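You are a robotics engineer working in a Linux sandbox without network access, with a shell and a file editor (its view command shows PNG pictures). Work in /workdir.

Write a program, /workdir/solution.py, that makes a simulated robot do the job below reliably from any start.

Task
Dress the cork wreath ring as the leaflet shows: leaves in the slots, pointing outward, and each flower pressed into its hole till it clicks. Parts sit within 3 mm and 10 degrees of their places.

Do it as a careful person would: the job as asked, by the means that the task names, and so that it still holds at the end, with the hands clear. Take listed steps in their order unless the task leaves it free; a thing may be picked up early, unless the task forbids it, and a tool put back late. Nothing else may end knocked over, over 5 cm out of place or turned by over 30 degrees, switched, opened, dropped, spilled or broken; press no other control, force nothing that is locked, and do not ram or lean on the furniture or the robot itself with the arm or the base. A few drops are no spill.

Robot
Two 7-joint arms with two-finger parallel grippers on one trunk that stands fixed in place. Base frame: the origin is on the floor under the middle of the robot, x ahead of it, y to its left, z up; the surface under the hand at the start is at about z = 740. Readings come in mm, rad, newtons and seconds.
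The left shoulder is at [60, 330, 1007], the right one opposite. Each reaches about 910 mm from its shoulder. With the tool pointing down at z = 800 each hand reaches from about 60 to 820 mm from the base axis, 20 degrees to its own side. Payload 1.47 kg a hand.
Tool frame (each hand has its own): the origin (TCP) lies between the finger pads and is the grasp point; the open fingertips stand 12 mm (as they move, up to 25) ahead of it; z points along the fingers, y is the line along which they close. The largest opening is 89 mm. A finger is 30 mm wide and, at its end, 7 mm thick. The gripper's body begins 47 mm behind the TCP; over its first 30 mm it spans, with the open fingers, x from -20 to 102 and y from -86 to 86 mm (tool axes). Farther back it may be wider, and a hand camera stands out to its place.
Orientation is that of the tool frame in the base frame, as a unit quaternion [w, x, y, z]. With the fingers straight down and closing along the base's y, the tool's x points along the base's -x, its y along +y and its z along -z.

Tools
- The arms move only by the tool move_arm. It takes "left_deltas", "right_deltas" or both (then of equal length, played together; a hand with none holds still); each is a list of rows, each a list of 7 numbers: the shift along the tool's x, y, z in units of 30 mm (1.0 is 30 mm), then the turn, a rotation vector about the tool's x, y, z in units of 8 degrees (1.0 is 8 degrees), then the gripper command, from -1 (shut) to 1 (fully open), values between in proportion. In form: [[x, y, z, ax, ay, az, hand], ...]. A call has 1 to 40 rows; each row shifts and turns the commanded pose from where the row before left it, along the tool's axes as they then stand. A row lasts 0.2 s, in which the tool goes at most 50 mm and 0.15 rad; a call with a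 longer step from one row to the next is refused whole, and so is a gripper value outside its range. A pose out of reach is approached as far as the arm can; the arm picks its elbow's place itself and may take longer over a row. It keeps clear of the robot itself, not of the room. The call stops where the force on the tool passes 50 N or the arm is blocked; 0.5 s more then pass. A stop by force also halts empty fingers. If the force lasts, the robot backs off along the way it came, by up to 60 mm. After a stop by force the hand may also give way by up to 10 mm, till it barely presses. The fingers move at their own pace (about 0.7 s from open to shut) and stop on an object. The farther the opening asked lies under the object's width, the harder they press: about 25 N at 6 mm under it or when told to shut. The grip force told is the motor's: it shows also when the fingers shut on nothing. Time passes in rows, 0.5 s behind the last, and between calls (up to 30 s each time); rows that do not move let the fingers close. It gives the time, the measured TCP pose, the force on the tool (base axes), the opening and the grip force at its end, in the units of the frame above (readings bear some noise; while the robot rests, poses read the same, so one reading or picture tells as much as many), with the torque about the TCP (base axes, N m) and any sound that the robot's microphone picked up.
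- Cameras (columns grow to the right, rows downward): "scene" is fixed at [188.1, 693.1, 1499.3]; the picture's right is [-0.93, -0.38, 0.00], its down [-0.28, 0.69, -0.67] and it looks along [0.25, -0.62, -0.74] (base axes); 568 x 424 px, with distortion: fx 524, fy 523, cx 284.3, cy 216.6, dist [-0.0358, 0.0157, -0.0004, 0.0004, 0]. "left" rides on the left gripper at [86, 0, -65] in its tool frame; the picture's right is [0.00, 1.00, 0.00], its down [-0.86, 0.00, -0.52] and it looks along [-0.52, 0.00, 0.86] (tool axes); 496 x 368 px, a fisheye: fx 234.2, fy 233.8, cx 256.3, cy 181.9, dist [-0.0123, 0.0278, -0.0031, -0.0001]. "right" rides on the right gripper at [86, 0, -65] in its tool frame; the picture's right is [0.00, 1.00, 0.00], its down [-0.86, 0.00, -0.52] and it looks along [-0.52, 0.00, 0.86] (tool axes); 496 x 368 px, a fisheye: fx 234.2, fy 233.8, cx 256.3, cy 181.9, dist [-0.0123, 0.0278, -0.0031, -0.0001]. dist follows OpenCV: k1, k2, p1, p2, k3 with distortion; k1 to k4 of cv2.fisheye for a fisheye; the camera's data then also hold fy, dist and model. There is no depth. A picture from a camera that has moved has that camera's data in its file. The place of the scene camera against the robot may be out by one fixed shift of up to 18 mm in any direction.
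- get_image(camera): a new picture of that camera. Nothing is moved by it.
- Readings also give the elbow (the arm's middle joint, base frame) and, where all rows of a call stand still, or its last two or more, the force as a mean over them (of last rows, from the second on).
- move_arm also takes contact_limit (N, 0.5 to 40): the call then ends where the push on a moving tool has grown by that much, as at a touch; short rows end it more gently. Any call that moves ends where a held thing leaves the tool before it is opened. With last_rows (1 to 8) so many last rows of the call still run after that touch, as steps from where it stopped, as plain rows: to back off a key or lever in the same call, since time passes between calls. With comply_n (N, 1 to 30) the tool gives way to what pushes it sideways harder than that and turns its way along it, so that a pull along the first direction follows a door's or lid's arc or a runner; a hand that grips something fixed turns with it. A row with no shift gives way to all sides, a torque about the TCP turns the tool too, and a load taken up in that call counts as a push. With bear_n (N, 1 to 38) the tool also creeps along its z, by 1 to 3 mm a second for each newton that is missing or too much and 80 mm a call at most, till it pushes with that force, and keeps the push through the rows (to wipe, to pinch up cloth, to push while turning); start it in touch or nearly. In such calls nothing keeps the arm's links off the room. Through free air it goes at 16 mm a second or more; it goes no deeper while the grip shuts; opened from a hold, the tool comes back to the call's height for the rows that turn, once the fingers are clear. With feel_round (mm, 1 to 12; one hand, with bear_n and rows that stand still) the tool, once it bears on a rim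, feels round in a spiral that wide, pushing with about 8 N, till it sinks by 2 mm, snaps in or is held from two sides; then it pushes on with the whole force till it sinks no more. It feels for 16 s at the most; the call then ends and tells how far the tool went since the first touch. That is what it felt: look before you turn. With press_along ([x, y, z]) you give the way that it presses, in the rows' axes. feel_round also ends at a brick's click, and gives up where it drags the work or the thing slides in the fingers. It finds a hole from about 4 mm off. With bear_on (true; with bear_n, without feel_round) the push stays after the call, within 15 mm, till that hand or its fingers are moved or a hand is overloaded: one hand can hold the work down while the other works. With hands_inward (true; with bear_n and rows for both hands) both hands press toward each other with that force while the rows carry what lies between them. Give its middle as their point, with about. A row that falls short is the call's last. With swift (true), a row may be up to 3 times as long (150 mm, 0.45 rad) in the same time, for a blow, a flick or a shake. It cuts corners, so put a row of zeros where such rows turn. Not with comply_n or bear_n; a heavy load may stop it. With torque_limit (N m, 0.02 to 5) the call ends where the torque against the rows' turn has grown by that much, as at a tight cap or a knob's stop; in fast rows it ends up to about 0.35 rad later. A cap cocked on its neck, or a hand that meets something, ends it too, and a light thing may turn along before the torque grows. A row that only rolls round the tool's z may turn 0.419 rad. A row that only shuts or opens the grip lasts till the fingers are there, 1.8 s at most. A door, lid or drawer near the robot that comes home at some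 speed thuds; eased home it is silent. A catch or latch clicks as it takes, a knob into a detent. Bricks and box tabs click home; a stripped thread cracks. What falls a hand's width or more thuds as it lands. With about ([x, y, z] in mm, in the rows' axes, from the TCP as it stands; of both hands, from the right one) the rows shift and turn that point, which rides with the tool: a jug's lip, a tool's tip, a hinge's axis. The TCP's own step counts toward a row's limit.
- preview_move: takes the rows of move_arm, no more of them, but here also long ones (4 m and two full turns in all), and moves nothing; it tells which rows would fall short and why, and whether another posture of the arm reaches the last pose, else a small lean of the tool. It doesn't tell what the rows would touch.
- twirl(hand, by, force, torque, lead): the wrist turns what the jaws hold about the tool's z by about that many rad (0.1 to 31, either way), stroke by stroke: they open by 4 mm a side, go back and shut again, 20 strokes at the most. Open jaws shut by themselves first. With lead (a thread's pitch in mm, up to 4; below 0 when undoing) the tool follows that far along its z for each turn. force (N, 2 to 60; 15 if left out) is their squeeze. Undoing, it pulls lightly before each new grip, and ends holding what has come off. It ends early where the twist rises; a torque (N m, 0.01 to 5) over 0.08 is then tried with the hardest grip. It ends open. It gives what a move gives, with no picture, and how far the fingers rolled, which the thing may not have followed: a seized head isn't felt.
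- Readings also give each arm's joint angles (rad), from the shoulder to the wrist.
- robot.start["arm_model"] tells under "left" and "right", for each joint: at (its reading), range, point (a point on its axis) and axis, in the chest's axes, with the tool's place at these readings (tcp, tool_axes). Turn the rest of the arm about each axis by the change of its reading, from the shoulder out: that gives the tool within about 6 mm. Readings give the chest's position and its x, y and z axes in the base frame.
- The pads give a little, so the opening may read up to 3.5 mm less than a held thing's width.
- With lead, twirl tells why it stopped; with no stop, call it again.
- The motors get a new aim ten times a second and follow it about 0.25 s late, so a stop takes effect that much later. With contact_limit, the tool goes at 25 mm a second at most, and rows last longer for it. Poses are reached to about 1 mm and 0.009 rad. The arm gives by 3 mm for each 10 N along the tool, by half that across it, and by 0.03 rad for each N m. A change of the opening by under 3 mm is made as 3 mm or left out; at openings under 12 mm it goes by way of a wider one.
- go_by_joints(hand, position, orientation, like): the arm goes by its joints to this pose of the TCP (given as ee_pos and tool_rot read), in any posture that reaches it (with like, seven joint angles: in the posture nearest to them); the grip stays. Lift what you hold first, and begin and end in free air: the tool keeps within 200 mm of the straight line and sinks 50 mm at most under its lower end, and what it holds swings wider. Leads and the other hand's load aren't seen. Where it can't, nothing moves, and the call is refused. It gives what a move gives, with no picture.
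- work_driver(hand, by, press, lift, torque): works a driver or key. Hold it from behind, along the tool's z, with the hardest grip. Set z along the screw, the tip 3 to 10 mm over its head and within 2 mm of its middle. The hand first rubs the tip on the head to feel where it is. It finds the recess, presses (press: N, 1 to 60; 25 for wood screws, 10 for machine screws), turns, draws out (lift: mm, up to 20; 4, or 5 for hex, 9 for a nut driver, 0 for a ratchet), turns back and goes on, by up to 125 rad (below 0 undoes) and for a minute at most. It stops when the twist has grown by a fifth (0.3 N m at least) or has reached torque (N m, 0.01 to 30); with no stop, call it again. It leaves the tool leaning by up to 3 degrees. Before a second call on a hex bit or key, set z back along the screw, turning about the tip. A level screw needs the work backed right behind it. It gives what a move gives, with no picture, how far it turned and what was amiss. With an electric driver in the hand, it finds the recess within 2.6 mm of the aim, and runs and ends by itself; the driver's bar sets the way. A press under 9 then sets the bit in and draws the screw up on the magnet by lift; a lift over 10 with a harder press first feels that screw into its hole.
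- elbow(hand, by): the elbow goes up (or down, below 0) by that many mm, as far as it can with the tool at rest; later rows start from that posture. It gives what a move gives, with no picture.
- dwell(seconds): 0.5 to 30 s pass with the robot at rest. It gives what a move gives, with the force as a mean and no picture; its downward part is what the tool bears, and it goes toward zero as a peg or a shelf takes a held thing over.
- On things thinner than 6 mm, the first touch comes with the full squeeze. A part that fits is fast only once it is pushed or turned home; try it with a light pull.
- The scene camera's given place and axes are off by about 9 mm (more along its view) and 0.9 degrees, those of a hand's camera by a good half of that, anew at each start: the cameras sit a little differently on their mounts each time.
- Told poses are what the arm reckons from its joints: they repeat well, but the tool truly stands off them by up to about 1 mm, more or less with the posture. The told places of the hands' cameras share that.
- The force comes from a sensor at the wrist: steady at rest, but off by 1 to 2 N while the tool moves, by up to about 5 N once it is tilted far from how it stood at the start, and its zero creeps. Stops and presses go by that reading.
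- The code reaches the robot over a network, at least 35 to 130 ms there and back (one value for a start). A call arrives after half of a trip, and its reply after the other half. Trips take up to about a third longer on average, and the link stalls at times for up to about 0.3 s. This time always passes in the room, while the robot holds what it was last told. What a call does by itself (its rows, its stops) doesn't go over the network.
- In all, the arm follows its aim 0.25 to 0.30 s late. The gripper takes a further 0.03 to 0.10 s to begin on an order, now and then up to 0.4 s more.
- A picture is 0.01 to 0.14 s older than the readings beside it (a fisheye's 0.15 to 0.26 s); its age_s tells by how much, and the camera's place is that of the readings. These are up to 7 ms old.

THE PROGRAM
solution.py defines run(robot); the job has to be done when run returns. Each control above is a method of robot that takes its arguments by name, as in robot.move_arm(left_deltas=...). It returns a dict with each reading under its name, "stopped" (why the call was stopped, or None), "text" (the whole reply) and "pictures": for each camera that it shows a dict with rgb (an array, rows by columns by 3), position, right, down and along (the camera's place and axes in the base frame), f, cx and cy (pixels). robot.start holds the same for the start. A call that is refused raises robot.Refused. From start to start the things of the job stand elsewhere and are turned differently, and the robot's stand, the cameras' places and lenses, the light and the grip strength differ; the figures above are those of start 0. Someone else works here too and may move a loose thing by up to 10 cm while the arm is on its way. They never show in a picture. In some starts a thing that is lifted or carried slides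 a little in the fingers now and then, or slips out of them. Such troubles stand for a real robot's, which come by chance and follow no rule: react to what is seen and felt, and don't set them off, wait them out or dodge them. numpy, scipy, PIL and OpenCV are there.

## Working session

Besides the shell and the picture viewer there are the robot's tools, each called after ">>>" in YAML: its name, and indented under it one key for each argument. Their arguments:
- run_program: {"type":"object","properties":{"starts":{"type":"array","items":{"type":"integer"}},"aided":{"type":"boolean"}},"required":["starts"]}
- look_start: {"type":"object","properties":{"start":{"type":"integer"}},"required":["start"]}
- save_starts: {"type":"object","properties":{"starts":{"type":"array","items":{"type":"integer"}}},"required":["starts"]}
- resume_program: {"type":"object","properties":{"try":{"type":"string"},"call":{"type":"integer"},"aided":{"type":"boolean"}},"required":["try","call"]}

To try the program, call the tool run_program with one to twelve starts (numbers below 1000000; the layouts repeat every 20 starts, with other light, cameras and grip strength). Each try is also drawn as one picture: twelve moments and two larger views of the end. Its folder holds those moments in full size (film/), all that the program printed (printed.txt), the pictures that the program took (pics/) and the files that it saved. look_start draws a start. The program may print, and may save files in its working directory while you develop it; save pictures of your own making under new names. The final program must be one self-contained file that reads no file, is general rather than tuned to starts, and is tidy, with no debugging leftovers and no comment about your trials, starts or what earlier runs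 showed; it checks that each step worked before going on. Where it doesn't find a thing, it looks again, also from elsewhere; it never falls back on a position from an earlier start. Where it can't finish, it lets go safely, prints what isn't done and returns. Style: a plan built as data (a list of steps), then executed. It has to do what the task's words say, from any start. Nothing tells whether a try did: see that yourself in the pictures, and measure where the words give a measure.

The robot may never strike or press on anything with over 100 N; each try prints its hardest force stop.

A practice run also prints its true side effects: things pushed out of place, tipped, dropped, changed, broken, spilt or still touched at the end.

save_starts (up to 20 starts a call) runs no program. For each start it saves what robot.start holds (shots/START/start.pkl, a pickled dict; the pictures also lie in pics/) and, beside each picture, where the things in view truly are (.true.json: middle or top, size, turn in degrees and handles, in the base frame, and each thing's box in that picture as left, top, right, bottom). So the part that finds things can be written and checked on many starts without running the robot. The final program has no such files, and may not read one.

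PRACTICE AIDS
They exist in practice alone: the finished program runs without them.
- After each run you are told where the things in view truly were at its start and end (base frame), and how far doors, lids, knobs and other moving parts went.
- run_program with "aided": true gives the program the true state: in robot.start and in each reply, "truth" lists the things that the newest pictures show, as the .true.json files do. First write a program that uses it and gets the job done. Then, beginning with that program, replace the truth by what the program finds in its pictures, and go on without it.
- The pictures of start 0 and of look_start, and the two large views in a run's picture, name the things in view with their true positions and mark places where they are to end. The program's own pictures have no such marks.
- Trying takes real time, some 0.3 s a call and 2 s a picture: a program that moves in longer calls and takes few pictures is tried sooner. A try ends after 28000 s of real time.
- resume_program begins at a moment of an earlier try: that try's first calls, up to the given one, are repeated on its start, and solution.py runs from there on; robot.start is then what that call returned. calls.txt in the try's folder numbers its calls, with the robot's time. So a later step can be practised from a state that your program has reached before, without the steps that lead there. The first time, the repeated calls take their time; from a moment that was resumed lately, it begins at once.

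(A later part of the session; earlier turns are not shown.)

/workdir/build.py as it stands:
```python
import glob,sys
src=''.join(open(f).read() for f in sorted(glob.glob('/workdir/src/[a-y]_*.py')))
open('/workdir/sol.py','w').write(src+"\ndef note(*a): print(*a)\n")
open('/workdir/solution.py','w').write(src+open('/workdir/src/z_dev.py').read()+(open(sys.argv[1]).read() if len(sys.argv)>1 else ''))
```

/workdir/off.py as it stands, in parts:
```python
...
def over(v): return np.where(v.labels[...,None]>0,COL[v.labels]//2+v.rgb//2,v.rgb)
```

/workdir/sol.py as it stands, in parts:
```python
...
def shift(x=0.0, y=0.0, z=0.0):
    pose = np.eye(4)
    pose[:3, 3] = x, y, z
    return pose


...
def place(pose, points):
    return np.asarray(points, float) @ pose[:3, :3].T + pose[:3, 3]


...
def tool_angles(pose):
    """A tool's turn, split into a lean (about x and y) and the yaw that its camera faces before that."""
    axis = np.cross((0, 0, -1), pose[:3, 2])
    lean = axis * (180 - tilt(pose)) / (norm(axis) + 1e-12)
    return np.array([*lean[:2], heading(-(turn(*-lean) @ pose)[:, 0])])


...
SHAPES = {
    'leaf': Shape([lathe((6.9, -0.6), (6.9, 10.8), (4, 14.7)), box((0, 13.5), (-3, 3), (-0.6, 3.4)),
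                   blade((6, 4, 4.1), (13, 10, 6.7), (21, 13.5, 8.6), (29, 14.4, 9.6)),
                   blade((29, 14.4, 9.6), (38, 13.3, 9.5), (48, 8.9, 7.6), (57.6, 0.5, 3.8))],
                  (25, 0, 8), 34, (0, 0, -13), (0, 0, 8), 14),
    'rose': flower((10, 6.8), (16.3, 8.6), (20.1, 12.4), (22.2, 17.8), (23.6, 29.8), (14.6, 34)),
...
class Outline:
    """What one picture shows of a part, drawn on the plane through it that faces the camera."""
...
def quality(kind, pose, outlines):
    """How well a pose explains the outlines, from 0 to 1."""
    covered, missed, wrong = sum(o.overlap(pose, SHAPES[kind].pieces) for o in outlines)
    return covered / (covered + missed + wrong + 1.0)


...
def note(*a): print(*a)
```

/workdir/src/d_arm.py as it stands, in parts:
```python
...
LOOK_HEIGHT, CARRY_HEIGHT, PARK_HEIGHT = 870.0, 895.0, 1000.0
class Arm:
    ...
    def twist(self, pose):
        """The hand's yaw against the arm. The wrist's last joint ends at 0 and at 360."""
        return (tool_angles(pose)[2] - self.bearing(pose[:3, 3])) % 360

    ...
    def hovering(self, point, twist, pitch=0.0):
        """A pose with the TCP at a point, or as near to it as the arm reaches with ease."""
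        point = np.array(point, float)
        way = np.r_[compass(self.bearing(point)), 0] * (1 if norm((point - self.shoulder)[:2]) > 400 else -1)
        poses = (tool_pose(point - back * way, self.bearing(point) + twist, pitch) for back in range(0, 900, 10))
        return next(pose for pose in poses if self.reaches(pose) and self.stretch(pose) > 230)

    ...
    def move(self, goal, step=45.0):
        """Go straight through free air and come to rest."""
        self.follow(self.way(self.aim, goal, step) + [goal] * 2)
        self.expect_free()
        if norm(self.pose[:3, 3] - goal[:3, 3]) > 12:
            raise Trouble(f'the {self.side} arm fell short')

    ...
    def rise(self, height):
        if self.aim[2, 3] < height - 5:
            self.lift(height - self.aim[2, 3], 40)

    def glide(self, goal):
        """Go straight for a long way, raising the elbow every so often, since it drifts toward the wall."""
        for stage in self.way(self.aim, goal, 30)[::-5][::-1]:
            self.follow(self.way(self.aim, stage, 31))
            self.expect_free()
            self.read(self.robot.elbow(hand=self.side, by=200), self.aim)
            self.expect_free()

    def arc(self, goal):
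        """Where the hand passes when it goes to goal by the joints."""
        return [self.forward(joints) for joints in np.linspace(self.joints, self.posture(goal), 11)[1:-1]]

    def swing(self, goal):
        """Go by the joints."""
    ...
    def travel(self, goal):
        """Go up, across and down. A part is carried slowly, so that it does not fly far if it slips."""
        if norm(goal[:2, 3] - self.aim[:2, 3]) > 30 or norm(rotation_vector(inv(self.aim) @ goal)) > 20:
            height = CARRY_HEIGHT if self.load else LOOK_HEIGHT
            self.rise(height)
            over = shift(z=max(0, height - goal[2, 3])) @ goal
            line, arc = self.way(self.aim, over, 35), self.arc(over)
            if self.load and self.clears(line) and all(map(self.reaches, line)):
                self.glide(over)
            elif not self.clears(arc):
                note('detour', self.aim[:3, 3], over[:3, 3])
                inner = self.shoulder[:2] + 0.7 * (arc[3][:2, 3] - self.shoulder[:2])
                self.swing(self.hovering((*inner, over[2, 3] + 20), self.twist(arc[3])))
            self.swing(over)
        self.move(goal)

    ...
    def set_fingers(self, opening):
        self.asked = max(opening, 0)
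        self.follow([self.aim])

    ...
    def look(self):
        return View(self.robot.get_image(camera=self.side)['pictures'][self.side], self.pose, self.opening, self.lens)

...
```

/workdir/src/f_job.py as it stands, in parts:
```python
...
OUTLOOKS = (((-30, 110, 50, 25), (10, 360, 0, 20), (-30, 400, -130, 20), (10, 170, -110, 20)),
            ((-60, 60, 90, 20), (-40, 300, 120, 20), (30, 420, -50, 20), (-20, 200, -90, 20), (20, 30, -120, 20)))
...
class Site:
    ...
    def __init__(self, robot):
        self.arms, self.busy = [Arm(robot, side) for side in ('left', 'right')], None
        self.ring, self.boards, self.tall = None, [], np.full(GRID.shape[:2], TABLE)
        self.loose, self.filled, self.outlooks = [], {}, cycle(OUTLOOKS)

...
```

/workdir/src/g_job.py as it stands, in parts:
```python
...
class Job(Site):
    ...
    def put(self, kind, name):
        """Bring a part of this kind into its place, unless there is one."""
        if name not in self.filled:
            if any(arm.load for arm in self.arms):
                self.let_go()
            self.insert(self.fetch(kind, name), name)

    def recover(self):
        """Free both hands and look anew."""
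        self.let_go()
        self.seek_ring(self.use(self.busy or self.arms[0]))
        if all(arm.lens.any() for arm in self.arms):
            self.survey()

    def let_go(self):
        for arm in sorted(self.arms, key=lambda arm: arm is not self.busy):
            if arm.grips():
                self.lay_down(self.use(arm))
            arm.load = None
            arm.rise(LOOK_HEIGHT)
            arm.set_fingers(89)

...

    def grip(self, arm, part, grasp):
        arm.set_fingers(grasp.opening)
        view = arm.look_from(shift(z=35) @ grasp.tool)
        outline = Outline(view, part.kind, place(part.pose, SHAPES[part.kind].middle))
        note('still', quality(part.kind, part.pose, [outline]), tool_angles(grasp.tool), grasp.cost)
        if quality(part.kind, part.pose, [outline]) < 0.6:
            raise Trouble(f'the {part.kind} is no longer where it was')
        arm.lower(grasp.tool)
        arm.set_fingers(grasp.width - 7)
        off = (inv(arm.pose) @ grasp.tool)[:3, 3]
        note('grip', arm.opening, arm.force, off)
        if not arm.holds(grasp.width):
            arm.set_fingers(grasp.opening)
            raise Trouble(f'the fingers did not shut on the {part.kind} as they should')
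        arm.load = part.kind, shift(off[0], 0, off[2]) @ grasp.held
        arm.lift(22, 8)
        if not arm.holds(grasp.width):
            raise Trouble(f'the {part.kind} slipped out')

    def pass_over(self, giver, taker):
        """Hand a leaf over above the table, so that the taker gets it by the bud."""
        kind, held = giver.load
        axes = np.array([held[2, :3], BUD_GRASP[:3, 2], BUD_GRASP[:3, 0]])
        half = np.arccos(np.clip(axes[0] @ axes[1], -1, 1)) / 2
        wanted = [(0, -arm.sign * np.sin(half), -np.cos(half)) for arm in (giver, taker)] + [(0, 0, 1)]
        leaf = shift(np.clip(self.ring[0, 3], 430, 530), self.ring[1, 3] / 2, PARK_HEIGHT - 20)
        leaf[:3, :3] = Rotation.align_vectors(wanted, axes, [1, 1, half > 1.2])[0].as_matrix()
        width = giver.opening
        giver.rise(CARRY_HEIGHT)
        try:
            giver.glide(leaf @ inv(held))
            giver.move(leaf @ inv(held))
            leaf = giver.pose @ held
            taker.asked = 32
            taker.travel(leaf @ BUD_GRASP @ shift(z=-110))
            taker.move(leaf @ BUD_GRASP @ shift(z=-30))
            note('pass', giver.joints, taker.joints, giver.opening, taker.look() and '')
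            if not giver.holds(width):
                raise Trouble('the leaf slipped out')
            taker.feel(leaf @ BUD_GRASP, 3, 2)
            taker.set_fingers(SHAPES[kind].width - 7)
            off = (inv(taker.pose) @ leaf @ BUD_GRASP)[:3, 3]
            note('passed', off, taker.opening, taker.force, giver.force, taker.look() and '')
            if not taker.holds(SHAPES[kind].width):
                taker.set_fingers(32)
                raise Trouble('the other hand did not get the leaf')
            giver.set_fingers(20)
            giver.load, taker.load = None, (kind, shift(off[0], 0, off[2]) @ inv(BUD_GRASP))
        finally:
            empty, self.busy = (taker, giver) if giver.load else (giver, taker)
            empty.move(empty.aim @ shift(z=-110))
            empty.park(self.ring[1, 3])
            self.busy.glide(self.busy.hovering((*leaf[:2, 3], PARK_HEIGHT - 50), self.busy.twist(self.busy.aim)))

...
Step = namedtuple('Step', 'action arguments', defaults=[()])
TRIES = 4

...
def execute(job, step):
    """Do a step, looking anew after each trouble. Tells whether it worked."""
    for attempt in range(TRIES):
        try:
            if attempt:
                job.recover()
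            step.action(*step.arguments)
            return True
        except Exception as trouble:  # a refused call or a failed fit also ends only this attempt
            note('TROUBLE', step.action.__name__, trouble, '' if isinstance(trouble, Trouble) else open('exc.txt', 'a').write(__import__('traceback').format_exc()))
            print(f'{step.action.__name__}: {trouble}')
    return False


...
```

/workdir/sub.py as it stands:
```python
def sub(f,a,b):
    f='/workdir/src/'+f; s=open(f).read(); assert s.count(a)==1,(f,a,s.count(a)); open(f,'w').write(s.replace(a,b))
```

```bash
cd /workdir; python3 - <<'E'
from sub import sub
sub('d_arm.py',"""                inner = self.shoulder[:2] + 0.7 * (arc[3][:2, 3] - self.shoulder[:2])
                self.swing(self.hovering((*inner, over[2, 3] + 20), self.twist(arc[3])))
""","""                halfway = arc[len(arc) // 2]
                inner = self.shoulder[:2] + 0.7 * (halfway[:2, 3] - self.shoulder[:2])
                self.swing(self.hovering((*inner, over[2, 3] + 20), self.twist(halfway)))
""")
sub('g_job.py',"""            if any(arm.load for arm in self.arms):
                self.let_go()
            self.insert""","""            self.insert""")
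sub('g_job.py',"""        try:
            if attempt:
                job.recover()
""","""        try:
            if attempt or any(arm.load for arm in job.arms):
                job.recover()
""")
sub('g_job.py',"TRIES = 4","TRIES = 6")
sub('g_job.py',"""        giver.rise(CARRY_HEIGHT)
        try:
            giver.glide(leaf @ inv(held))
            giver.move(leaf @ inv(held))
            leaf = giver.pose @ held
            taker.asked = 32
            taker.travel""","""        giver.rise(CARRY_HEIGHT)
        giver.glide(leaf @ inv(held))
        giver.move(leaf @ inv(held))
        leaf, taker.asked = giver.pose @ held, 32
        try:
            taker.travel""")
sub('g_job.py',"""            empty.move(empty.aim @ shift(z=-110))
""","""            if norm(empty.aim[:3, 3] - leaf[:3, 3]) < 100:
                empty.move(empty.aim @ shift(z=-110))
""")
sub('g_job.py',"""    def grip(self, arm, part, grasp):
        arm.set_fingers(grasp.opening)
""","""    def grip(self, arm, part, grasp):
        \"\"\"Take a part, after a last look. One that was found in the same place twice is taken in any case.\"\"\"
        arm.set_fingers(grasp.opening)
""")
sub('g_job.py',"""        outline = Outline(view, part.kind, place(part.pose, SHAPES[part.kind].middle))
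        note('still', quality(part.kind, part.pose, [outline]), tool_angles(grasp.tool), grasp.cost)
        if quality(part.kind, part.pose, [outline]) < 0.6:
""","""        middle = place(part.pose, SHAPES[part.kind].middle)
        there = quality(part.kind, part.pose, [Outline(view, part.kind, middle)]) > 0.6
        note('still', quality(part.kind, part.pose, [Outline(view, part.kind, middle)]), tool_angles(grasp.tool), grasp.cost)
        if not there and all(norm(middle - other) > 4 for other in self.missed):
            self.missed.append(middle)
""")
sub('f_job.py',"self.loose, self.filled, self.outlooks = [], {}, cycle(OUTLOOKS)","self.loose, self.missed, self.filled, self.outlooks = [], [], {}, cycle(OUTLOOKS)")
E
python3 build.py; python3 -c "import solution"
```

```text
(no output)
```

>>> run_program:
  starts: [34,37,30,42,51,54,57,50,56,44,45,46]
  aided: true

```text
start 34: the program ran to its end; ended at 1207 s after 767 calls; force stops 0; side effects: none; picture: runs/020_start34/film.png
truly, at the start (base frame, mm): cork wreath ring middle [439.0, 124.0, 757.0], turned 174.0 degrees; leaf pick middle [357.0, 492.0, 759.0], turned -92.0 degrees; leaf pick middle [353.0, 385.0, 759.0], turned -92.0 degrees; leaf pick middle [314.0, 579.0, 747.0], turned 166.0 degrees; leaf pick middle [413.0, 383.0, 759.0], turned -92.0 degrees; leaf pick middle [477.0, 487.0, 759.0], turned -92.0 degrees; leaf pick middle [473.0, 380.0, 759.0], turned -92.0 degrees; leaf pick middle [575.0, 573.0, 747.0], turned 133.0 degrees; leaf pick middle [600.0, 425.0, 751.0], turned 104.0 degrees; paper rose middle [346.0, -247.0, 765.0], turned 86.0 degrees; paper poppy middle [554.0, -107.0, 769.0], turned -53.0 degrees; paper dahlia middle [393.0, -355.0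, 765.0], turned -55.0 degrees; paper poppy middle [474.0, -343.0, 765.0], turned -31.0 degrees; paper rose middle [404.0, -100.0, 769.0], turned 67.0 degrees; paper dahlia middle [476.0, -178.0, 769.0], turned 107.0 degrees; paper poppy middle [311.0, -174.0, 765.0], turned -31.0 degrees
truly, at the end (base frame, mm): cork wreath ring middle [425.0, 103.0, 757.0], turned 173.0 degrees; leaf pick middle [527.0, 8.0, 765.0], turned -43.0 degrees; leaf pick middle [548.0, 171.0, 765.0], turned 29.0 degrees; leaf pick middle [302.0, 35.0, 765.0], turned -150.0 degrees; leaf pick middle [564.0, 86.0, 765.0], turned -7.0 degrees; leaf pick middle [323.0, 200.0, 765.0], turned 136.0 degrees; leaf pick middle [286.0, 120.0, 765.0], turned 173.0 degrees; leaf pick middle [451.0, -35.0, 765.0], turned -79.0 degrees; leaf pick middle [365.0, -24.0, 765.0], turned -115.0 degrees; paper rose middle [413.0, 7.0, 775.0], turned 54.0 degrees; paper poppy middle [513.0, 62.0, 775.0], turned 173.0 degrees; paper dahlia middle [330.0, 85.0, 775.0], turned 57.0 degrees; paper poppy middle [337.0, 145.0, 775.0], turned 45.0 degrees; paper rose middle [378.0, 188.0, 775.0], turned -123.0 degrees; paper dahlia middle [520.0, 122.0, 775.0], turned -22.0 degrees; paper poppy middle [358.0, 33.0, 775.0], turned 87.0 degrees
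The wreath is dressed.

start 37: the program ran to its end; ended at 1419 s after 948 calls; force stops 0; side effects: none; picture: runs/020_start37/film.png
truly, at the start (base frame, mm): cork wreath ring middle [580.0, 50.0, 757.0], turned 161.0 degrees; leaf pick middle [455.0, 424.0, 759.0], turned -85.0 degrees; leaf pick middle [466.0, 318.0, 759.0], turned -85.0 degrees; leaf pick middle [521.0, 527.0, 747.0], turned 2.0 degrees; leaf pick middle [400.0, 329.0, 753.0], turned 80.0 degrees; leaf pick middle [575.0, 436.0, 759.0], turned -85.0 degrees; leaf pick middle [585.0, 329.0, 759.0], turned -85.0 degrees; leaf pick middle [662.0, 474.0, 754.0], turned -137.0 degrees; leaf pick middle [645.0, 335.0, 759.0], turned -85.0 degrees; paper rose middle [446.0, -383.0, 756.0], turned 170.0 degrees; paper poppy middle [688.0, -166.0, 756.0], turned -151.0 degrees; paper dahlia middle [480.0, -250.0, 769.0], turned -10.0 degrees; paper poppy middle [551.0, -395.0, 765.0], turned 126.0 degrees; paper rose middle [480.0, -175.0, 769.0], turned 70.0 degrees; paper dahlia middle [555.0, -250.0, 769.0], turned 110.0 degrees; paper poppy middle [689.0, -356.0, 756.0], turned -155.0 degrees
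truly, at the end (base frame, mm): cork wreath ring middle [507.0, 20.0, 757.0], turned 160.0 degrees; leaf pick middle [587.0, -95.0, 765.0], turned -54.0 degrees; leaf pick middle [429.0, 137.0, 765.0], turned 123.0 degrees; leaf pick middle [504.0, -120.0, 765.0], turned -90.0 degrees; leaf pick middle [372.0, -19.0, 765.0], turned -163.0 degrees; leaf pick middle [375.0, 69.0, 765.0], turned 159.0 degrees; leaf pick middle [639.0, -26.0, 765.0], turned -18.0 degrees; leaf pick middle [422.0, -91.0, 765.0], turned -127.0 degrees; leaf pick middle [642.0, 60.0, 765.0], turned 17.0 degrees; paper rose middle [474.0, -71.0, 775.0], turned 45.0 degrees; paper poppy middle [427.0, -34.0, 775.0], turned 151.0 degrees; paper dahlia middle [534.0, -73.0, 775.0], turned -18.0 degrees; paper poppy middle [584.0, -39.0, 775.0], turned 9.0 degrees; paper rose middle [480.0, 114.0, 775.0], turned -159.0 degrees; paper dahlia middle [604.0, 17.0, 775.0], turned 14.0 degrees; paper poppy middle [430.0, 80.0, 775.0], turned 91.0 degrees
put: the leaf is no longer where it was
The wreath is dressed.

start 30: the program ran to its end; ended at 1271 s after 847 calls; force stops 0; side effects: none; picture: runs/020_start30/film.png
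truly, at the start (base frame, mm): cork wreath ring middle [511.0, 22.0, 757.0], turned -171.0 degrees; leaf pick middle [400.0, 397.0, 759.0], turned 6.0 degrees; leaf pick middle [415.0, 293.0, 759.0], turned -90.0 degrees; leaf pick middle [423.0, 499.0, 747.0], turned 43.0 degrees; leaf pick middle [475.0, 293.0, 759.0], turned -90.0 degrees; leaf pick middle [535.0, 400.0, 759.0], turned -90.0 degrees; leaf pick middle [535.0, 293.0, 759.0], turned -90.0 degrees; leaf pick middle [632.0, 415.0, 754.0], turned -107.0 degrees; leaf pick middle [610.0, 281.0, 759.0], turned 166.0 degrees; paper rose middle [358.0, -345.0, 765.0], turned -109.0 degrees; paper poppy middle [638.0, -203.0, 756.0], turned -102.0 degrees; paper dahlia middle [380.0, -466.0, 765.0], turned -130.0 degrees; paper poppy middle [463.0, -467.0, 765.0], turned 48.0 degrees; paper rose middle [355.0, -250.0, 765.0], turned 161.0 degrees; paper dahlia middle [505.0, -300.0, 769.0], turned 110.0 degrees; paper poppy middle [582.0, -443.0, 765.0], turned 89.0 degrees
truly, at the end (base frame, mm): cork wreath ring middle [513.0, 25.0, 757.0], turned -171.0 degrees; leaf pick middle [492.0, -114.0, 765.0], turned -98.0 degrees; leaf pick middle [638.0, -39.0, 765.0], turned -27.0 degrees; leaf pick middle [374.0, 2.0, 765.0], turned -171.0 degrees; leaf pick middle [577.0, -100.0, 765.0], turned -62.0 degrees; leaf pick middle [612.0, 124.0, 765.0], turned 45.0 degrees; leaf pick middle [652.0, 47.0, 765.0], turned 10.0 degrees; leaf pick middle [414.0, -74.0, 765.0], turned -135.0 degrees; leaf pick middle [388.0, 89.0, 765.0], turned 153.0 degrees; paper rose middle [444.0, 93.0, 775.0], turned -53.0 degrees; paper poppy middle [469.0, -62.0, 775.0], turned 37.0 degrees; paper dahlia middle [427.0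, -19.0, 775.0], turned 27.0 degrees; paper poppy middle [417.0, 40.0, 775.0], turned 165.0 degrees; paper rose middle [528.0, -71.0, 775.0], turned 144.0 degrees; paper dahlia middle [599.0, 69.0, 775.0], turned 54.0 degrees; paper poppy middle [609.0, 10.0, 775.0], turned 15.0 degrees
The wreath is dressed.

start 42: the program ran to its end; ended at 1178 s after 767 calls; force stops 0; side effects: none; picture: runs/020_start42/film.png
truly, at the start (base frame, mm): cork wreath ring middle [574.0, 136.0, 757.0], turned -176.0 degrees; leaf pick middle [398.0, 481.0, 759.0], turned -86.0 degrees; leaf pick middle [406.0, 374.0, 759.0], turned -86.0 degrees; leaf pick middle [670.0, 549.0, 747.0], turned 23.0 degrees; leaf pick middle [466.0, 378.0, 759.0], turned -86.0 degrees; leaf pick middle [518.0, 489.0, 759.0], turned -86.0 degrees; leaf pick middle [526.0, 382.0, 759.0], turned -86.0 degrees; leaf pick middle [578.0, 493.0, 759.0], turned -86.0 degrees; leaf pick middle [585.0, 386.0, 759.0], turned -86.0 degrees; paper rose middle [404.0, -350.0, 765.0], turned 47.0 degrees; paper poppy middle [400.0, -257.0, 765.0], turned -2.0 degrees; paper dahlia middle [444.0, -178.0, 769.0], turned -7.0 degrees; paper poppy middle [522.0, -250.0, 769.0], turned 33.0 degrees; paper rose middle [368.0, -96.0, 765.0], turned -155.0 degrees; paper dahlia middle [519.0, -175.0, 769.0], turned 113.0 degrees; paper poppy middle [510.0, -359.0, 765.0], turned -141.0 degrees
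truly, at the end (base frame, mm): cork wreath ring middle [455.0, 92.0, 757.0], turned -178.0 degrees; leaf pick middle [505.0, -39.0, 765.0], turned -66.0 degrees; leaf pick middle [417.0, -43.0, 765.0], turned -104.0 degrees; leaf pick middle [345.0, 5.0, 765.0], turned -141.0 degrees; leaf pick middle [340.0, 171.0, 765.0], turned 144.0 degrees; leaf pick middle [567.0, 177.0, 765.0], turned 37.0 degrees; leaf pick middle [315.0, 88.0, 765.0], turned -179.0 degrees; leaf pick middle [573.0, 15.0, 765.0], turned -30.0 degrees; leaf pick middle [596.0, 97.0, 765.0], turned 3.0 degrees; paper rose middle [396.0, 168.0, 775.0], turned -106.0 degrees; paper poppy middle [401.0, 11.0, 775.0], turned -61.0 degrees; paper dahlia middle [364.0, 59.0, 775.0], turned 98.0 degrees; paper poppy middle [549.0, 65.0, 775.0], turned -32.0 degrees; paper rose middle [459.0, -5.0, 775.0], turned 165.0 degrees; paper dahlia middle [547.0, 125.0, 775.0], turned -8.0 degrees; paper poppy middle [362.0, 119.0, 775.0], turned -56.0 degrees
The wreath is dressed.

start 51: the program ran to its end; ended at 1601 s after 1069 calls; force stops 0; side effects: none; picture: runs/020_start51/film.png
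truly, at the start (base frame, mm): cork wreath ring middle [454.0, 134.0, 757.0], turned -87.0 degrees; leaf pick middle [309.0, 494.0, 759.0], turned -92.0 degrees; leaf pick middle [306.0, 387.0, 759.0], turned -92.0 degrees; leaf pick middle [524.0, 575.0, 747.0], turned -6.0 degrees; leaf pick middle [428.0, 558.0, 747.0], turned 10.0 degrees; leaf pick middle [429.0, 490.0, 759.0], turned -92.0 degrees; leaf pick middle [426.0, 383.0, 759.0], turned -92.0 degrees; leaf pick middle [489.0, 489.0, 759.0], turned -92.0 degrees; leaf pick middle [486.0, 382.0, 759.0], turned -92.0 degrees; paper rose middle [394.0, -343.0, 765.0], turned 81.0 degrees; paper poppy middle [480.0, -125.0, 769.0], turned -50.0 degrees; paper dahlia middle [271.0, -209.0, 756.0], turned -76.0 degrees; paper poppy middle [255.0, -288.0, 765.0], turned -177.0 degrees; paper rose middle [319.0, -333.0, 756.0], turned 173.0 degrees; paper dahlia middle [405.0, -200.0, 769.0], turned 110.0 degrees; paper poppy middle [488.0, -340.0, 765.0], turned 72.0 degrees
truly, at the end (base frame, mm): cork wreath ring middle [439.0, 113.0, 757.0], turned -87.0 degrees; leaf pick middle [575.0, 76.0, 765.0], turned -15.0 degrees; leaf pick middle [353.0, 223.0, 765.0], turned 127.0 degrees; leaf pick middle [527.0, 3.0, 765.0], turned -52.0 degrees; leaf pick middle [428.0, 558.0, 747.0], turned 10.0 degrees; leaf pick middle [446.0, -27.0, 765.0], turned -88.0 degrees; leaf pick middle [434.0, 254.0, 765.0], turned 92.0 degrees; leaf pick middle [517.0, 231.0, 765.0], turned 56.0 degrees; leaf pick middle [571.0, 163.0, 765.0], turned 21.0 degrees; paper rose middle [359.0, 167.0, 775.0], turned -57.0 degrees; paper poppy middle [465.0, 207.0, 775.0], turned 76.0 degrees; paper dahlia middle [473.0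, 22.0, 775.0], turned -66.0 degrees; paper poppy middle [414.0, 20.0, 775.0], turned 157.0 degrees; paper rose middle [364.0, 53.0, 775.0], turned -145.0 degrees; paper dahlia middle [406.0, 204.0, 775.0], turned -74.0 degrees; paper poppy middle [520.0, 60.0, 775.0], turned -41.0 degrees
put: no leaf could be taken
put: no leaf could be taken
put: no leaf could be taken
put: no leaf could be taken
put: no leaf could be taken
put: no leaf could be taken
Not done: leaf in slot 1

start 54: the program ran to its end; ended at 1211 s after 778 calls; force stops 0; side effects: none; picture: runs/020_start54/film.png
truly, at the start (base frame, mm): cork wreath ring middle [439.0, 124.0, 757.0], turned 174.0 degrees; leaf pick middle [357.0, 492.0, 759.0], turned -92.0 degrees; leaf pick middle [353.0, 385.0, 759.0], turned -92.0 degrees; leaf pick middle [314.0, 579.0, 747.0], turned 166.0 degrees; leaf pick middle [413.0, 383.0, 759.0], turned -92.0 degrees; leaf pick middle [477.0, 487.0, 759.0], turned -92.0 degrees; leaf pick middle [473.0, 380.0, 759.0], turned -92.0 degrees; leaf pick middle [575.0, 573.0, 747.0], turned 133.0 degrees; leaf pick middle [600.0, 425.0, 751.0], turned 104.0 degrees; paper rose middle [346.0, -247.0, 765.0], turned 86.0 degrees; paper poppy middle [554.0, -107.0, 769.0], turned -53.0 degrees; paper dahlia middle [393.0, -355.0, 765.0], turned -55.0 degrees; paper poppy middle [474.0, -343.0, 765.0], turned -31.0 degrees; paper rose middle [404.0, -100.0, 769.0], turned 67.0 degrees; paper dahlia middle [476.0, -178.0, 769.0], turned 107.0 degrees; paper poppy middle [311.0, -174.0, 765.0], turned -31.0 degrees
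truly, at the end (base frame, mm): cork wreath ring middle [425.0, 102.0, 757.0], turned 174.0 degrees; leaf pick middle [547.0, 172.0, 765.0], turned 30.0 degrees; leaf pick middle [564.0, 87.0, 765.0], turned -5.0 degrees; leaf pick middle [303.0, 32.0, 765.0], turned -151.0 degrees; leaf pick middle [529.0, 8.0, 765.0], turned -41.0 degrees; leaf pick middle [286.0, 117.0, 765.0], turned 173.0 degrees; leaf pick middle [321.0, 196.0, 765.0], turned 138.0 degrees; leaf pick middle [454.0, -35.0, 765.0], turned -78.0 degrees; leaf pick middle [368.0, -27.0, 765.0], turned -114.0 degrees; paper rose middle [415.0, 5.0, 775.0], turned 57.0 degrees; paper poppy middle [514.0, 62.0, 775.0], turned 174.0 degrees; paper dahlia middle [330.0, 82.0, 775.0], turned 58.0 degrees; paper poppy middle [336.0, 141.0, 775.0], turned 46.0 degrees; paper dahlia middle [473.0, 18.0, 775.0], turned 113.0 degrees; paper poppy middle [360.0, 30.0, 775.0], turned 87.0 degrees; paper dahlia middle [520.0, 122.0, 775.0], turned 41.0 degrees
The wreath is dressed.

start 57: the program ran to its end; ended at 1308 s after 874 calls; force stops 0; side effects: none; picture: runs/020_start57/film.png
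truly, at the start (base frame, mm): cork wreath ring middle [580.0, 50.0, 757.0], turned 161.0 degrees; leaf pick middle [455.0, 424.0, 759.0], turned -85.0 degrees; leaf pick middle [465.0, 318.0, 759.0], turned -85.0 degrees; leaf pick middle [521.0, 527.0, 747.0], turned 2.0 degrees; leaf pick middle [400.0, 329.0, 753.0], turned 81.0 degrees; leaf pick middle [575.0, 436.0, 759.0], turned -85.0 degrees; leaf pick middle [585.0, 329.0, 759.0], turned -85.0 degrees; leaf pick middle [662.0, 474.0, 754.0], turned -137.0 degrees; leaf pick middle [645.0, 335.0, 759.0], turned -85.0 degrees; paper rose middle [446.0, -383.0, 756.0], turned 170.0 degrees; paper poppy middle [689.0, -165.0, 756.0], turned -151.0 degrees; paper dahlia middle [480.0, -250.0, 769.0], turned -10.0 degrees; paper poppy middle [551.0, -395.0, 765.0], turned 126.0 degrees; paper rose middle [480.0, -175.0, 769.0], turned 70.0 degrees; paper dahlia middle [555.0, -250.0, 769.0], turned 110.0 degrees; paper poppy middle [689.0, -356.0, 756.0], turned -155.0 degrees
truly, at the end (base frame, mm): cork wreath ring middle [507.0, 21.0, 757.0], turned 159.0 degrees; leaf pick middle [377.0, 73.0, 765.0], turned 157.0 degrees; leaf pick middle [643.0, 56.0, 765.0], turned 15.0 degrees; leaf pick middle [371.0, -15.0, 765.0], turned -165.0 degrees; leaf pick middle [419.0, -88.0, 765.0], turned -128.0 degrees; leaf pick middle [584.0, -97.0, 765.0], turned -55.0 degrees; leaf pick middle [432.0, 139.0, 765.0], turned 121.0 degrees; leaf pick middle [500.0, -119.0, 765.0], turned -92.0 degrees; leaf pick middle [638.0, -29.0, 765.0], turned -19.0 degrees; paper rose middle [472.0, -70.0, 775.0], turned 43.0 degrees; paper poppy middle [426.0, -31.0, 775.0], turned 148.0 degrees; paper dahlia middle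 [532.0, -73.0, 775.0], turned -21.0 degrees; paper poppy middle [582.0, -41.0, 775.0], turned 21.0 degrees; paper rose middle [483.0, 115.0, 775.0], turned -151.0 degrees; paper dahlia middle [604.0, 15.0, 775.0], turned 13.0 degrees; paper poppy middle [432.0, 82.0, 775.0], turned 75.0 degrees
The wreath is dressed.

start 50: the program ran to its end; ended at 1219 s after 802 calls; force stops 0; side effects: none; picture: runs/020_start50/film.png
truly, at the start (base frame, mm): cork wreath ring middle [511.0, 22.0, 757.0], turned -171.0 degrees; leaf pick middle [400.0, 397.0, 759.0], turned 6.0 degrees; leaf pick middle [415.0, 293.0, 759.0], turned -90.0 degrees; leaf pick middle [423.0, 499.0, 747.0], turned 43.0 degrees; leaf pick middle [475.0, 293.0, 759.0], turned -90.0 degrees; leaf pick middle [535.0, 400.0, 759.0], turned -90.0 degrees; leaf pick middle [535.0, 293.0, 759.0], turned -90.0 degrees; leaf pick middle [632.0, 415.0, 754.0], turned -107.0 degrees; leaf pick middle [610.0, 281.0, 759.0], turned 166.0 degrees; paper rose middle [358.0, -345.0, 765.0], turned -109.0 degrees; paper poppy middle [638.0, -203.0, 756.0], turned -102.0 degrees; paper dahlia middle [380.0, -466.0, 765.0], turned -130.0 degrees; paper poppy middle [463.0, -467.0, 765.0], turned 48.0 degrees; paper rose middle [355.0, -250.0, 765.0], turned 161.0 degrees; paper dahlia middle [505.0, -300.0, 769.0], turned 110.0 degrees; paper poppy middle [582.0, -443.0, 765.0], turned 89.0 degrees
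truly, at the end (base frame, mm): cork wreath ring middle [512.0, 24.0, 757.0], turned -172.0 degrees; leaf pick middle [388.0, 90.0, 765.0], turned 152.0 degrees; leaf pick middle [573.0, -103.0, 765.0], turned -64.0 degrees; leaf pick middle [410.0, -73.0, 765.0], turned -136.0 degrees; leaf pick middle [613.0, 121.0, 765.0], turned 44.0 degrees; leaf pick middle [635.0, -43.0, 765.0], turned -28.0 degrees; leaf pick middle [650.0, 42.0, 765.0], turned 8.0 degrees; leaf pick middle [487.0, -114.0, 765.0], turned -100.0 degrees; leaf pick middle [373.0, 5.0, 765.0], turned -172.0 degrees; paper rose middle [445.0, 94.0, 775.0], turned -54.0 degrees; paper poppy middle [465.0, -62.0, 775.0], turned 36.0 degrees; paper dahlia middle [424.0, -18.0, 775.0], turned 25.0 degrees; paper poppy middle [607.0, 6.0, 775.0], turned -28.0 degrees; paper rose middle [524.0, -72.0, 775.0], turned 143.0 degrees; paper dahlia middle [599.0, 66.0, 775.0], turned 83.0 degrees; paper poppy middle [416.0, 41.0, 775.0], turned -166.0 degrees
The wreath is dressed.

start 56: the program ran to its end; ended at 1316 s after 878 calls; force stops 0; side effects: none; picture: runs/020_start56/film.png
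truly, at the start (base frame, mm): cork wreath ring middle [491.0, -34.0, 757.0], turned -19.0 degrees; leaf pick middle [407.0, 339.0, 759.0], turned -90.0 degrees; leaf pick middle [406.0, 232.0, 759.0], turned -90.0 degrees; leaf pick middle [654.0, 335.0, 747.0], turned -103.0 degrees; leaf pick middle [452.0, 451.0, 747.0], turned 98.0 degrees; leaf pick middle [527.0, 339.0, 759.0], turned -90.0 degrees; leaf pick middle [526.0, 232.0, 759.0], turned -90.0 degrees; leaf pick middle [587.0, 338.0, 759.0], turned -90.0 degrees; leaf pick middle [616.0, 255.0, 754.0], turned -137.0 degrees; paper rose middle [367.0, -386.0, 756.0], turned 98.0 degrees; paper poppy middle [575.0, -261.0, 769.0], turned -50.0 degrees; paper dahlia middle [634.0, -419.0, 756.0], turned 79.0 degrees; paper poppy middle [500.0, -411.0, 769.0], turned 30.0 degrees; paper rose middle [367.0, -315.0, 756.0], turned 30.0 degrees; paper dahlia middle [500.0, -336.0, 769.0], turned 110.0 degrees; paper poppy middle [619.0, -511.0, 765.0], turned 179.0 degrees
truly, at the end (base frame, mm): cork wreath ring middle [493.0, -32.0, 757.0], turned -19.0 degrees; leaf pick middle [495.0, 108.0, 765.0], turned 89.0 degrees; leaf pick middle [573.0, -148.0, 765.0], turned -56.0 degrees; leaf pick middle [360.0, 15.0, 765.0], turned 161.0 degrees; leaf pick middle [358.0, -72.0, 765.0], turned -164.0 degrees; leaf pick middle [627.0, 9.0, 765.0], turned 17.0 degrees; leaf pick middle [578.0, 80.0, 765.0], turned 53.0 degrees; leaf pick middle [625.0, -78.0, 765.0], turned -19.0 degrees; leaf pick middle [413.0, 83.0, 765.0], turned 126.0 degrees; paper rose middle [521.0, -125.0, 775.0], turned 112.0 degrees; paper poppy middle [572.0, 24.0, 775.0], turned -110.0 degrees; paper dahlia middle [396.0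, -29.0, 775.0], turned -5.0 degrees; paper poppy middle [570.0, -90.0, 775.0], turned 87.0 degrees; paper rose middle [413.0, -87.0, 775.0], turned -51.0 degrees; paper dahlia middle [590.0, -34.0, 775.0], turned -173.0 degrees; paper poppy middle [416.0, 27.0, 775.0], turned -72.0 degrees
The wreath is dressed.

start 44: the program ran to its end; ended at 1338 s after 869 calls; force stops 0; side effects: none; picture: runs/020_start44/film.png
truly, at the start (base frame, mm): cork wreath ring middle [480.0, 85.0, 757.0], turned -157.0 degrees; leaf pick middle [350.0, 453.0, 759.0], turned -12.0 degrees; leaf pick middle [306.0, 357.0, 751.0], turned 73.0 degrees; leaf pick middle [387.0, 545.0, 747.0], turned 145.0 degrees; leaf pick middle [613.0, 387.0, 747.0], turned 54.0 degrees; leaf pick middle [485.0, 449.0, 759.0], turned -90.0 degrees; leaf pick middle [485.0, 342.0, 759.0], turned -90.0 degrees; leaf pick middle [545.0, 449.0, 759.0], turned -90.0 degrees; leaf pick middle [545.0, 342.0, 759.0], turned -90.0 degrees; paper rose middle [380.0, -325.0, 769.0], turned -90.0 degrees; paper poppy middle [530.0, -175.0, 769.0], turned -50.0 degrees; paper dahlia middle [306.0, -259.0, 765.0], turned -160.0 degrees; paper poppy middle [385.0, -394.0, 765.0], turned -90.0 degrees; paper rose middle [305.0, -184.0, 765.0], turned -105.0 degrees; paper dahlia middle [306.0, -355.0, 765.0], turned 90.0 degrees; paper poppy middle [518.0, -384.0, 756.0], turned 27.0 degrees
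truly, at the end (base frame, mm): cork wreath ring middle [462.0, 72.0, 757.0], turned -158.0 degrees; leaf pick middle [326.0, 106.0, 765.0], turned 167.0 degrees; leaf pick middle [387.0, -47.0, 765.0], turned -122.0 degrees; leaf pick middle [332.0, 20.0, 765.0], turned -158.0 degrees; leaf pick middle [471.0, -68.0, 765.0], turned -86.0 degrees; leaf pick middle [538.0, 190.0, 765.0], turned 57.0 degrees; leaf pick middle [593.0, 124.0, 765.0], turned 22.0 degrees; leaf pick middle [552.0, -35.0, 765.0], turned -49.0 degrees; leaf pick middle [598.0, 38.0, 765.0], turned -14.0 degrees; paper rose middle [486.0, 166.0, 775.0], turned 19.0 degrees; paper poppy middle [559.0, 78.0, 775.0], turned -142.0 degrees; paper dahlia middle [544.0, 20.0, 775.0], turned 73.0 degrees; paper poppy middle [438.0, -22.0, 775.0], turned -99.0 degrees; paper rose middle [498.0, -18.0, 775.0], turned -138.0 degrees; paper dahlia middle [387.0, 10.0, 775.0], turned -55.0 degrees; paper poppy middle [365.0, 66.0, 775.0], turned 58.0 degrees
put: the dahlia is no longer where it was
The wreath is dressed.

start 45: the program ran to its end; ended at 1332 s after 889 calls; force stops 0; side effects: none; picture: runs/020_start45/film.png
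truly, at the start (base frame, mm): cork wreath ring middle [464.0, 18.0, 757.0], turned 116.0 degrees; leaf pick middle [365.0, 400.0, 759.0], turned -90.0 degrees; leaf pick middle [365.0, 293.0, 759.0], turned -90.0 degrees; leaf pick middle [619.0, 281.0, 747.0], turned -22.0 degrees; leaf pick middle [308.0, 407.0, 747.0], turned -97.0 degrees; leaf pick middle [485.0, 400.0, 759.0], turned -90.0 degrees; leaf pick middle [485.0, 293.0, 759.0], turned -90.0 degrees; leaf pick middle [574.0, 413.0, 754.0], turned 149.0 degrees; leaf pick middle [545.0, 293.0, 759.0], turned -90.0 degrees; paper rose middle [322.0, -381.0, 756.0], turned -83.0 degrees; paper poppy middle [530.0, -225.0, 769.0], turned -50.0 degrees; paper dahlia middle [305.0, -307.0, 765.0], turned -115.0 degrees; paper poppy middle [358.0, -469.0, 765.0], turned 109.0 degrees; paper rose middle [380.0, -225.0, 769.0], turned 70.0 degrees; paper dahlia middle [455.0, -300.0, 769.0], turned 110.0 degrees; paper poppy middle [549.0, -433.0, 756.0], turned -149.0 degrees
truly, at the end (base frame, mm): cork wreath ring middle [468.0, 18.0, 757.0], turned 116.0 degrees; leaf pick middle [405.0, 143.0, 765.0], turned 117.0 degrees; leaf pick middle [530.0, -108.0, 765.0], turned -63.0 degrees; leaf pick middle [368.0, -81.0, 765.0], turned -135.0 degrees; leaf pick middle [445.0, -121.0, 765.0], turned -99.0 degrees; leaf pick middle [491.0, 156.0, 765.0], turned 81.0 degrees; leaf pick middle [592.0, -47.0, 765.0], turned -27.0 degrees; leaf pick middle [329.0, -3.0, 765.0], turned -171.0 degrees; leaf pick middle [343.0, 82.0, 765.0], turned 152.0 degrees; paper rose middle [381.0, -26.0, 775.0], turned 51.0 degrees; paper poppy middle [453.0, 114.0, 775.0], turned -48.0 degrees; paper dahlia middle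 [423.0, -68.0, 775.0], turned -152.0 degrees; paper poppy middle [372.0, 34.0, 775.0], turned 136.0 degrees; paper rose middle [513.0, 104.0, 775.0], turned 37.0 degrees; paper dahlia middle [400.0, 87.0, 775.0], turned 161.0 degrees; paper poppy middle [482.0, -78.0, 775.0], turned 133.0 degrees
put: the poppy is no longer where it was
put: the right arm did not get through: stopped (right hand): the arm was blocked (hand on something outside); the commanded pose is now the measured one
The wreath is dressed.

start 46: the program ran to its end; ended at 1423 s after 895 calls; force stops 0; side effects: none; picture: runs/020_start46/film.png
truly, at the start (base frame, mm): cork wreath ring middle [645.0, 19.0, 757.0], turned 3.0 degrees; leaf pick middle [465.0, 350.0, 759.0], turned -90.0 degrees; leaf pick middle [427.0, 202.0, 754.0], turned -80.0 degrees; leaf pick middle [457.0, 452.0, 747.0], turned 95.0 degrees; leaf pick middle [525.0, 243.0, 759.0], turned -90.0 degrees; leaf pick middle [585.0, 350.0, 759.0], turned -90.0 degrees; leaf pick middle [585.0, 243.0, 759.0], turned -90.0 degrees; leaf pick middle [632.0, 463.0, 751.0], turned 132.0 degrees; leaf pick middle [645.0, 243.0, 759.0], turned -90.0 degrees; paper rose middle [407.0, -257.0, 765.0], turned -13.0 degrees; paper poppy middle [649.0, -257.0, 769.0], turned -51.0 degrees; paper dahlia middle [497.0, -328.0, 769.0], turned -11.0 degrees; paper poppy middle [405.0, -417.0, 765.0], turned 53.0 degrees; paper rose middle [484.0, -517.0, 765.0], turned 69.0 degrees; paper dahlia middle [572.0, -330.0, 769.0], turned 109.0 degrees; paper poppy middle [615.0, -490.0, 765.0], turned -89.0 degrees
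truly, at the end (base frame, mm): cork wreath ring middle [527.0, 23.0, 757.0], turned 6.0 degrees; leaf pick middle [471.0, 152.0, 765.0], turned 113.0 degrees; leaf pick middle [406.0, 94.0, 765.0], turned 151.0 degrees; leaf pick middle [387.0, 10.0, 765.0], turned -175.0 degrees; leaf pick middle [558.0, 161.0, 765.0], turned 77.0 degrees; leaf pick middle [667.0, 38.0, 765.0], turned 6.0 degrees; leaf pick middle [632.0, 116.0, 765.0], turned 41.0 degrees; leaf pick middle [422.0, -70.0, 765.0], turned -138.0 degrees; leaf pick middle [648.0, -47.0, 765.0], turned -29.0 degrees; paper rose middle [478.0, -60.0, 775.0], turned -178.0 degrees; paper poppy middle [576.0, 107.0, 775.0], turned 119.0 degrees; paper dahlia middle [616.0, 62.0, 775.0], turned -69.0 degrees; paper poppy middle [622.0, 3.0, 775.0], turned -24.0 degrees; paper rose middle [592.0, -49.0, 775.0], turned -28.0 degrees; paper dahlia middle [438.0, -16.0, 775.0], turned -128.0 degrees; paper poppy middle [432.0, 44.0, 775.0], turned 13.0 degrees
put: the rose is no longer where it was
The wreath is dressed.
```

```bash
cd /workdir; grep -n "loose\|none\|NO GRASP\|TROUBLE\|part leaf" runs/020_start51/log.txt | cut -c1-200 | head -50; echo; cat runs/020_start45/stops.txt | cut -c1-300; grep -n -B14 -A4 "did not get through" runs/020_start45/log.txt | cut -c1-220; cat runs/020*/exc.txt runs/020*/elbow.txt 2>/dev/null | head -20
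```

```text
7:97s p19 loose ((l [490.0 485.0] 0) (l [430.0 488.0] 0) (l [488.0 378.0] 0) (l [428.0 380.0] 0) (l [310.0 490.0] 0) (l [305.0 382.0] 0) (l [432.0 552.0] 0) (l [528.0 570.0] 0) (r [392.0 -345.0] 0) (r
8:111s p22 part leaf [491.8 515.4 759.0] 1.24 0.00 -90.91 0.97 (0.83 [1.2 -0.0 -90.9])
17:171s p28 part leaf [432.1 517.3 758.6] 0.96 0.00 -91.16 0.96 None
18:184s p31 part leaf [489.5 407.2 758.1] 0.78 -0.01 -92.01 0.97 (0.77 [-0.0 0.0 -92.0])
26:243s p37 part leaf [429.9 409.3 757.9] 0.70 0.01 -91.08 0.97 (0.88 [-0.5 0.0 -91.1])
41:314s p44 part leaf [312.8 520.2 757.7] 1.06 0.00 -91.07 0.98 (0.75 [-1.0 0.0 -91.1])
50:377s p50 part leaf [309.5 412.4 757.6] 0.41 0.01 -90.99 0.98 (2.80 [0.1 -0.0 -91.0])
64:444s p57 part leaf [405.4 553.9 753.6] 17.79 -0.03 10.10 0.98 None
65:454s p60 part leaf [502.1 577.7 754.1] 18.09 -0.08 -6.03 0.97 (0.72 [1.8 17.3 -6.0])
75:512s p66 part leaf [433.3 515.7 757.6] 0.64 -0.01 -91.38 0.97 (1.31 [-0.1 0.0 -91.4])
88:581s p73 part leaf [406.1 552.8 753.5] 17.43 -0.03 10.04 0.97 None
89:581s p73 NO GRASP
90:581s p73 none [431.9 557.7 753.7] 0
91:581s p73 TROUBLE put no leaf could be taken 
95:640s p84 loose ((l [432.0 552.0] 0) (r [395.0 -345.0] 0) (r [480.0 -200.0] 0) (r [322.0 -340.0] 0) (p [490.0 -342.0] 0) (p [480.0 -125.0] 0) (p [245.0 -295.0] 0) (p [625.0 698.0] 0) (p [582.0 680.0
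96:661s p87 part leaf [405.3 553.4 752.9] 17.41 -0.03 10.40 0.98 None
97:661s p87 NO GRASP
98:673s p90 part leaf [405.4 552.8 753.1] 17.90 -0.03 11.21 0.98 None
99:673s p90 NO GRASP
100:673s p90 none [431.1 558.2 753.1] 0
101:673s p90 TROUBLE put no leaf could be taken 
105:719s p99 loose ((l [432.0 552.0] 0) (r [392.0 -345.0] 0) (r [480.0 -200.0] 0) (r [322.0 -340.0] 0) (p [490.0 -342.0] 0) (p [480.0 -125.0] 0) (p [242.0 -295.0] 0) (p [575.0 675.0] 0) (p [628.0 698.
106:736s p102 part leaf [405.3 553.3 752.7] 17.62 -0.03 10.69 0.98 None
107:736s p102 NO GRASP
108:750s p105 part leaf [405.4 553.2 753.0] 17.98 -0.04 10.67 0.98 None
109:750s p105 NO GRASP
110:750s p105 none [431.1 558.3 753.0] 0
111:750s p105 TROUBLE put no leaf could be taken 
115:804s p116 loose ((l [432.0 552.0] 0) (r [395.0 -345.0] 0) (r [480.0 -200.0] 0) (r [322.0 -340.0] 0) (p [490.0 -342.0] 0) (p [480.0 -125.0] 0) (p [245.0 -292.0] 0) (p [625.0 698.0] 0) (p [578.0 675
116:825s p119 part leaf [405.2 553.4 752.9] 17.37 -0.03 10.39 0.98 None
117:825s p119 NO GRASP
118:834s p122 part leaf [405.4 553.0 752.7] 17.12 -0.03 10.69 0.98 None
119:834s p122 NO GRASP
120:834s p122 none [431.2 558.1 753.1] 0
121:834s p122 TROUBLE put no leaf could be taken 
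125:879s p131 loose ((l [432.0 552.0] 0) (r [392.0 -345.0] 0) (r [480.0 -200.0] 0) (r [322.0 -338.0] 0) (p [490.0 -342.0] 0) (p [480.0 -125.0] 0) (p [245.0 -295.0] 0) (p [630.0 698.0] 0) (p [580.0 680
126:897s p134 part leaf [405.2 553.2 752.9] 17.68 -0.03 10.54 0.98 None
127:897s p134 NO GRASP
128:907s p137 part leaf [405.4 553.2 753.1] 17.35 -0.03 10.48 0.98 None
129:907s p137 NO GRASP
130:907s p137 none [431.2 558.2 753.4] 0
131:907s p137 TROUBLE put no leaf could be taken 
135:962s p148 loose ((l [432.0 552.0] 0) (r [395.0 -345.0] 0) (r [480.0 -200.0] 0) (r [322.0 -340.0] 0) (p [490.0 -342.0] 0) (p [480.0 -125.0] 0) (p [245.0 -292.0] 0) (p [628.0 698.0] 0) (d [408.0 -12
136:981s p151 part leaf [405.3 553.0 752.6] 17.09 -0.03 10.57 0.98 None
137:981s p151 NO GRASP
138:994s p154 part leaf [405.4 553.1 753.0] 17.57 -0.03 10.82 0.98 None
139:994s p154 NO GRASP
140:994s p154 none [431.1 558.3 753.1] 0
141:994s p154 TROUBLE put no leaf could be taken 

1012s stopped (right hand): the arm was blocked (hand on something outside); the commanded pose is now the measured one | ['the right wrist leant on something, up to 65 N', 'hardest press of base, trunk or arm so far: 63 N', 'stops so far: 1']
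131-880s p105 still 0.96 [32.2 0.0 -89.9] 2.02
132-884s p105 grip 43.20 [0.9 0.8 -0.3] [0.3 0.3 -0.2]
133-902s p106 held [-2.1 0.2 0.0] [0.0 2.0 -0.0]
134-902s p106 try hole 7 0
135-911s p106   push 3 [0.5 0.1 -12.3] [-0.7 1.5 2.3] False
136-913s p106   push 8 [1.0 -0.2 -14.0] [-3.1 -0.6 7.6] True
137-931s p109 part poppy [356.6 -469.0 754.6] 0.05 0.00 -155.50 0.96 (0.02 [9.0 15.5 150.0])
138-937s p110 still 0.00 [9.0 15.5 150.0] 0.02
139-937s p110 TROUBLE put the poppy is no longer where it was 
140-944s p111 ring [465.1 16.6] 26.27
141-988s p121 board [455.0 337.5] 0.00 0.79
142-988s p121 board [455.0 -300.0] 0.00 0.84
143-988s p121 loose ((p [368.0 -540.0] 0) (p [678.0 592.0] 0) (p [632.0 578.0] 0) (d [455.0 -228.0] 0) (d [452.0 -300.0] 0) (d [305.0 -308.0] 0))
144-1006s p124 part poppy [365.2 -528.9 748.9] 53.94 -0.04 -95.33 0.96 (0.61 [35.8 -3.3 -95.3])
145:1012s p124 TROUBLE put the right arm did not get through: stopped (right hand): the arm was blocked (hand on something outside); the commanded pose is now the measured one 
146-1021s p125 ring [465.2 16.4] 26.19
147-1058s p133 board [455.0 337.5] 0.00 0.77
148-1058s p133 board [455.0 -300.0] 0.00 0.83
149-1058s p133 loose ((p [365.0 -540.0] 0) (p [628.0 572.0] 0) (p [692.0 605.0] 0) (d [305.0 -310.0] 0) (d [452.0 -228.0] 0) (d [455.0 -302.0] 0))
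0s [124.0 -487.9 1251.1] [449.6 -211.7 1008.5]
965s [-23.9 -450.9 1265.9] [195.4 -123.5 869.8]
967s [-24.1 -450.1 1266.1] [195.4 -123.5 869.8]
969s [-24.1 -450.1 1266.1] [195.4 -123.5 869.8]
772s [-30.8 -451.9 1263.2] [199.4 -130.5 869.8]
774s [-30.8 -451.9 1263.2] [199.6 -130.3 870.0]
776s [-30.8 -451.9 1263.2] [199.6 -130.3 870.0]
1077s [-77.2 -443.2 1246.0] [225.1 -177.4 869.6]
1079s [-77.2 -443.2 1246.0] [225.4 -177.4 869.9]
969s [-23.1 -447.1 1268.0] [198.3 -122.6 870.1]
971s [-23.1 -447.1 1268.0] [198.3 -122.6 870.0]
973s [-23.1 -447.1 1268.0] [198.3 -122.6 870.0]
0s [70.0 -462.0 1274.0] [456.3 -285.0 988.4]
0s [79.2 -456.2 1276.0] [418.7 -198.0 1052.4]
```

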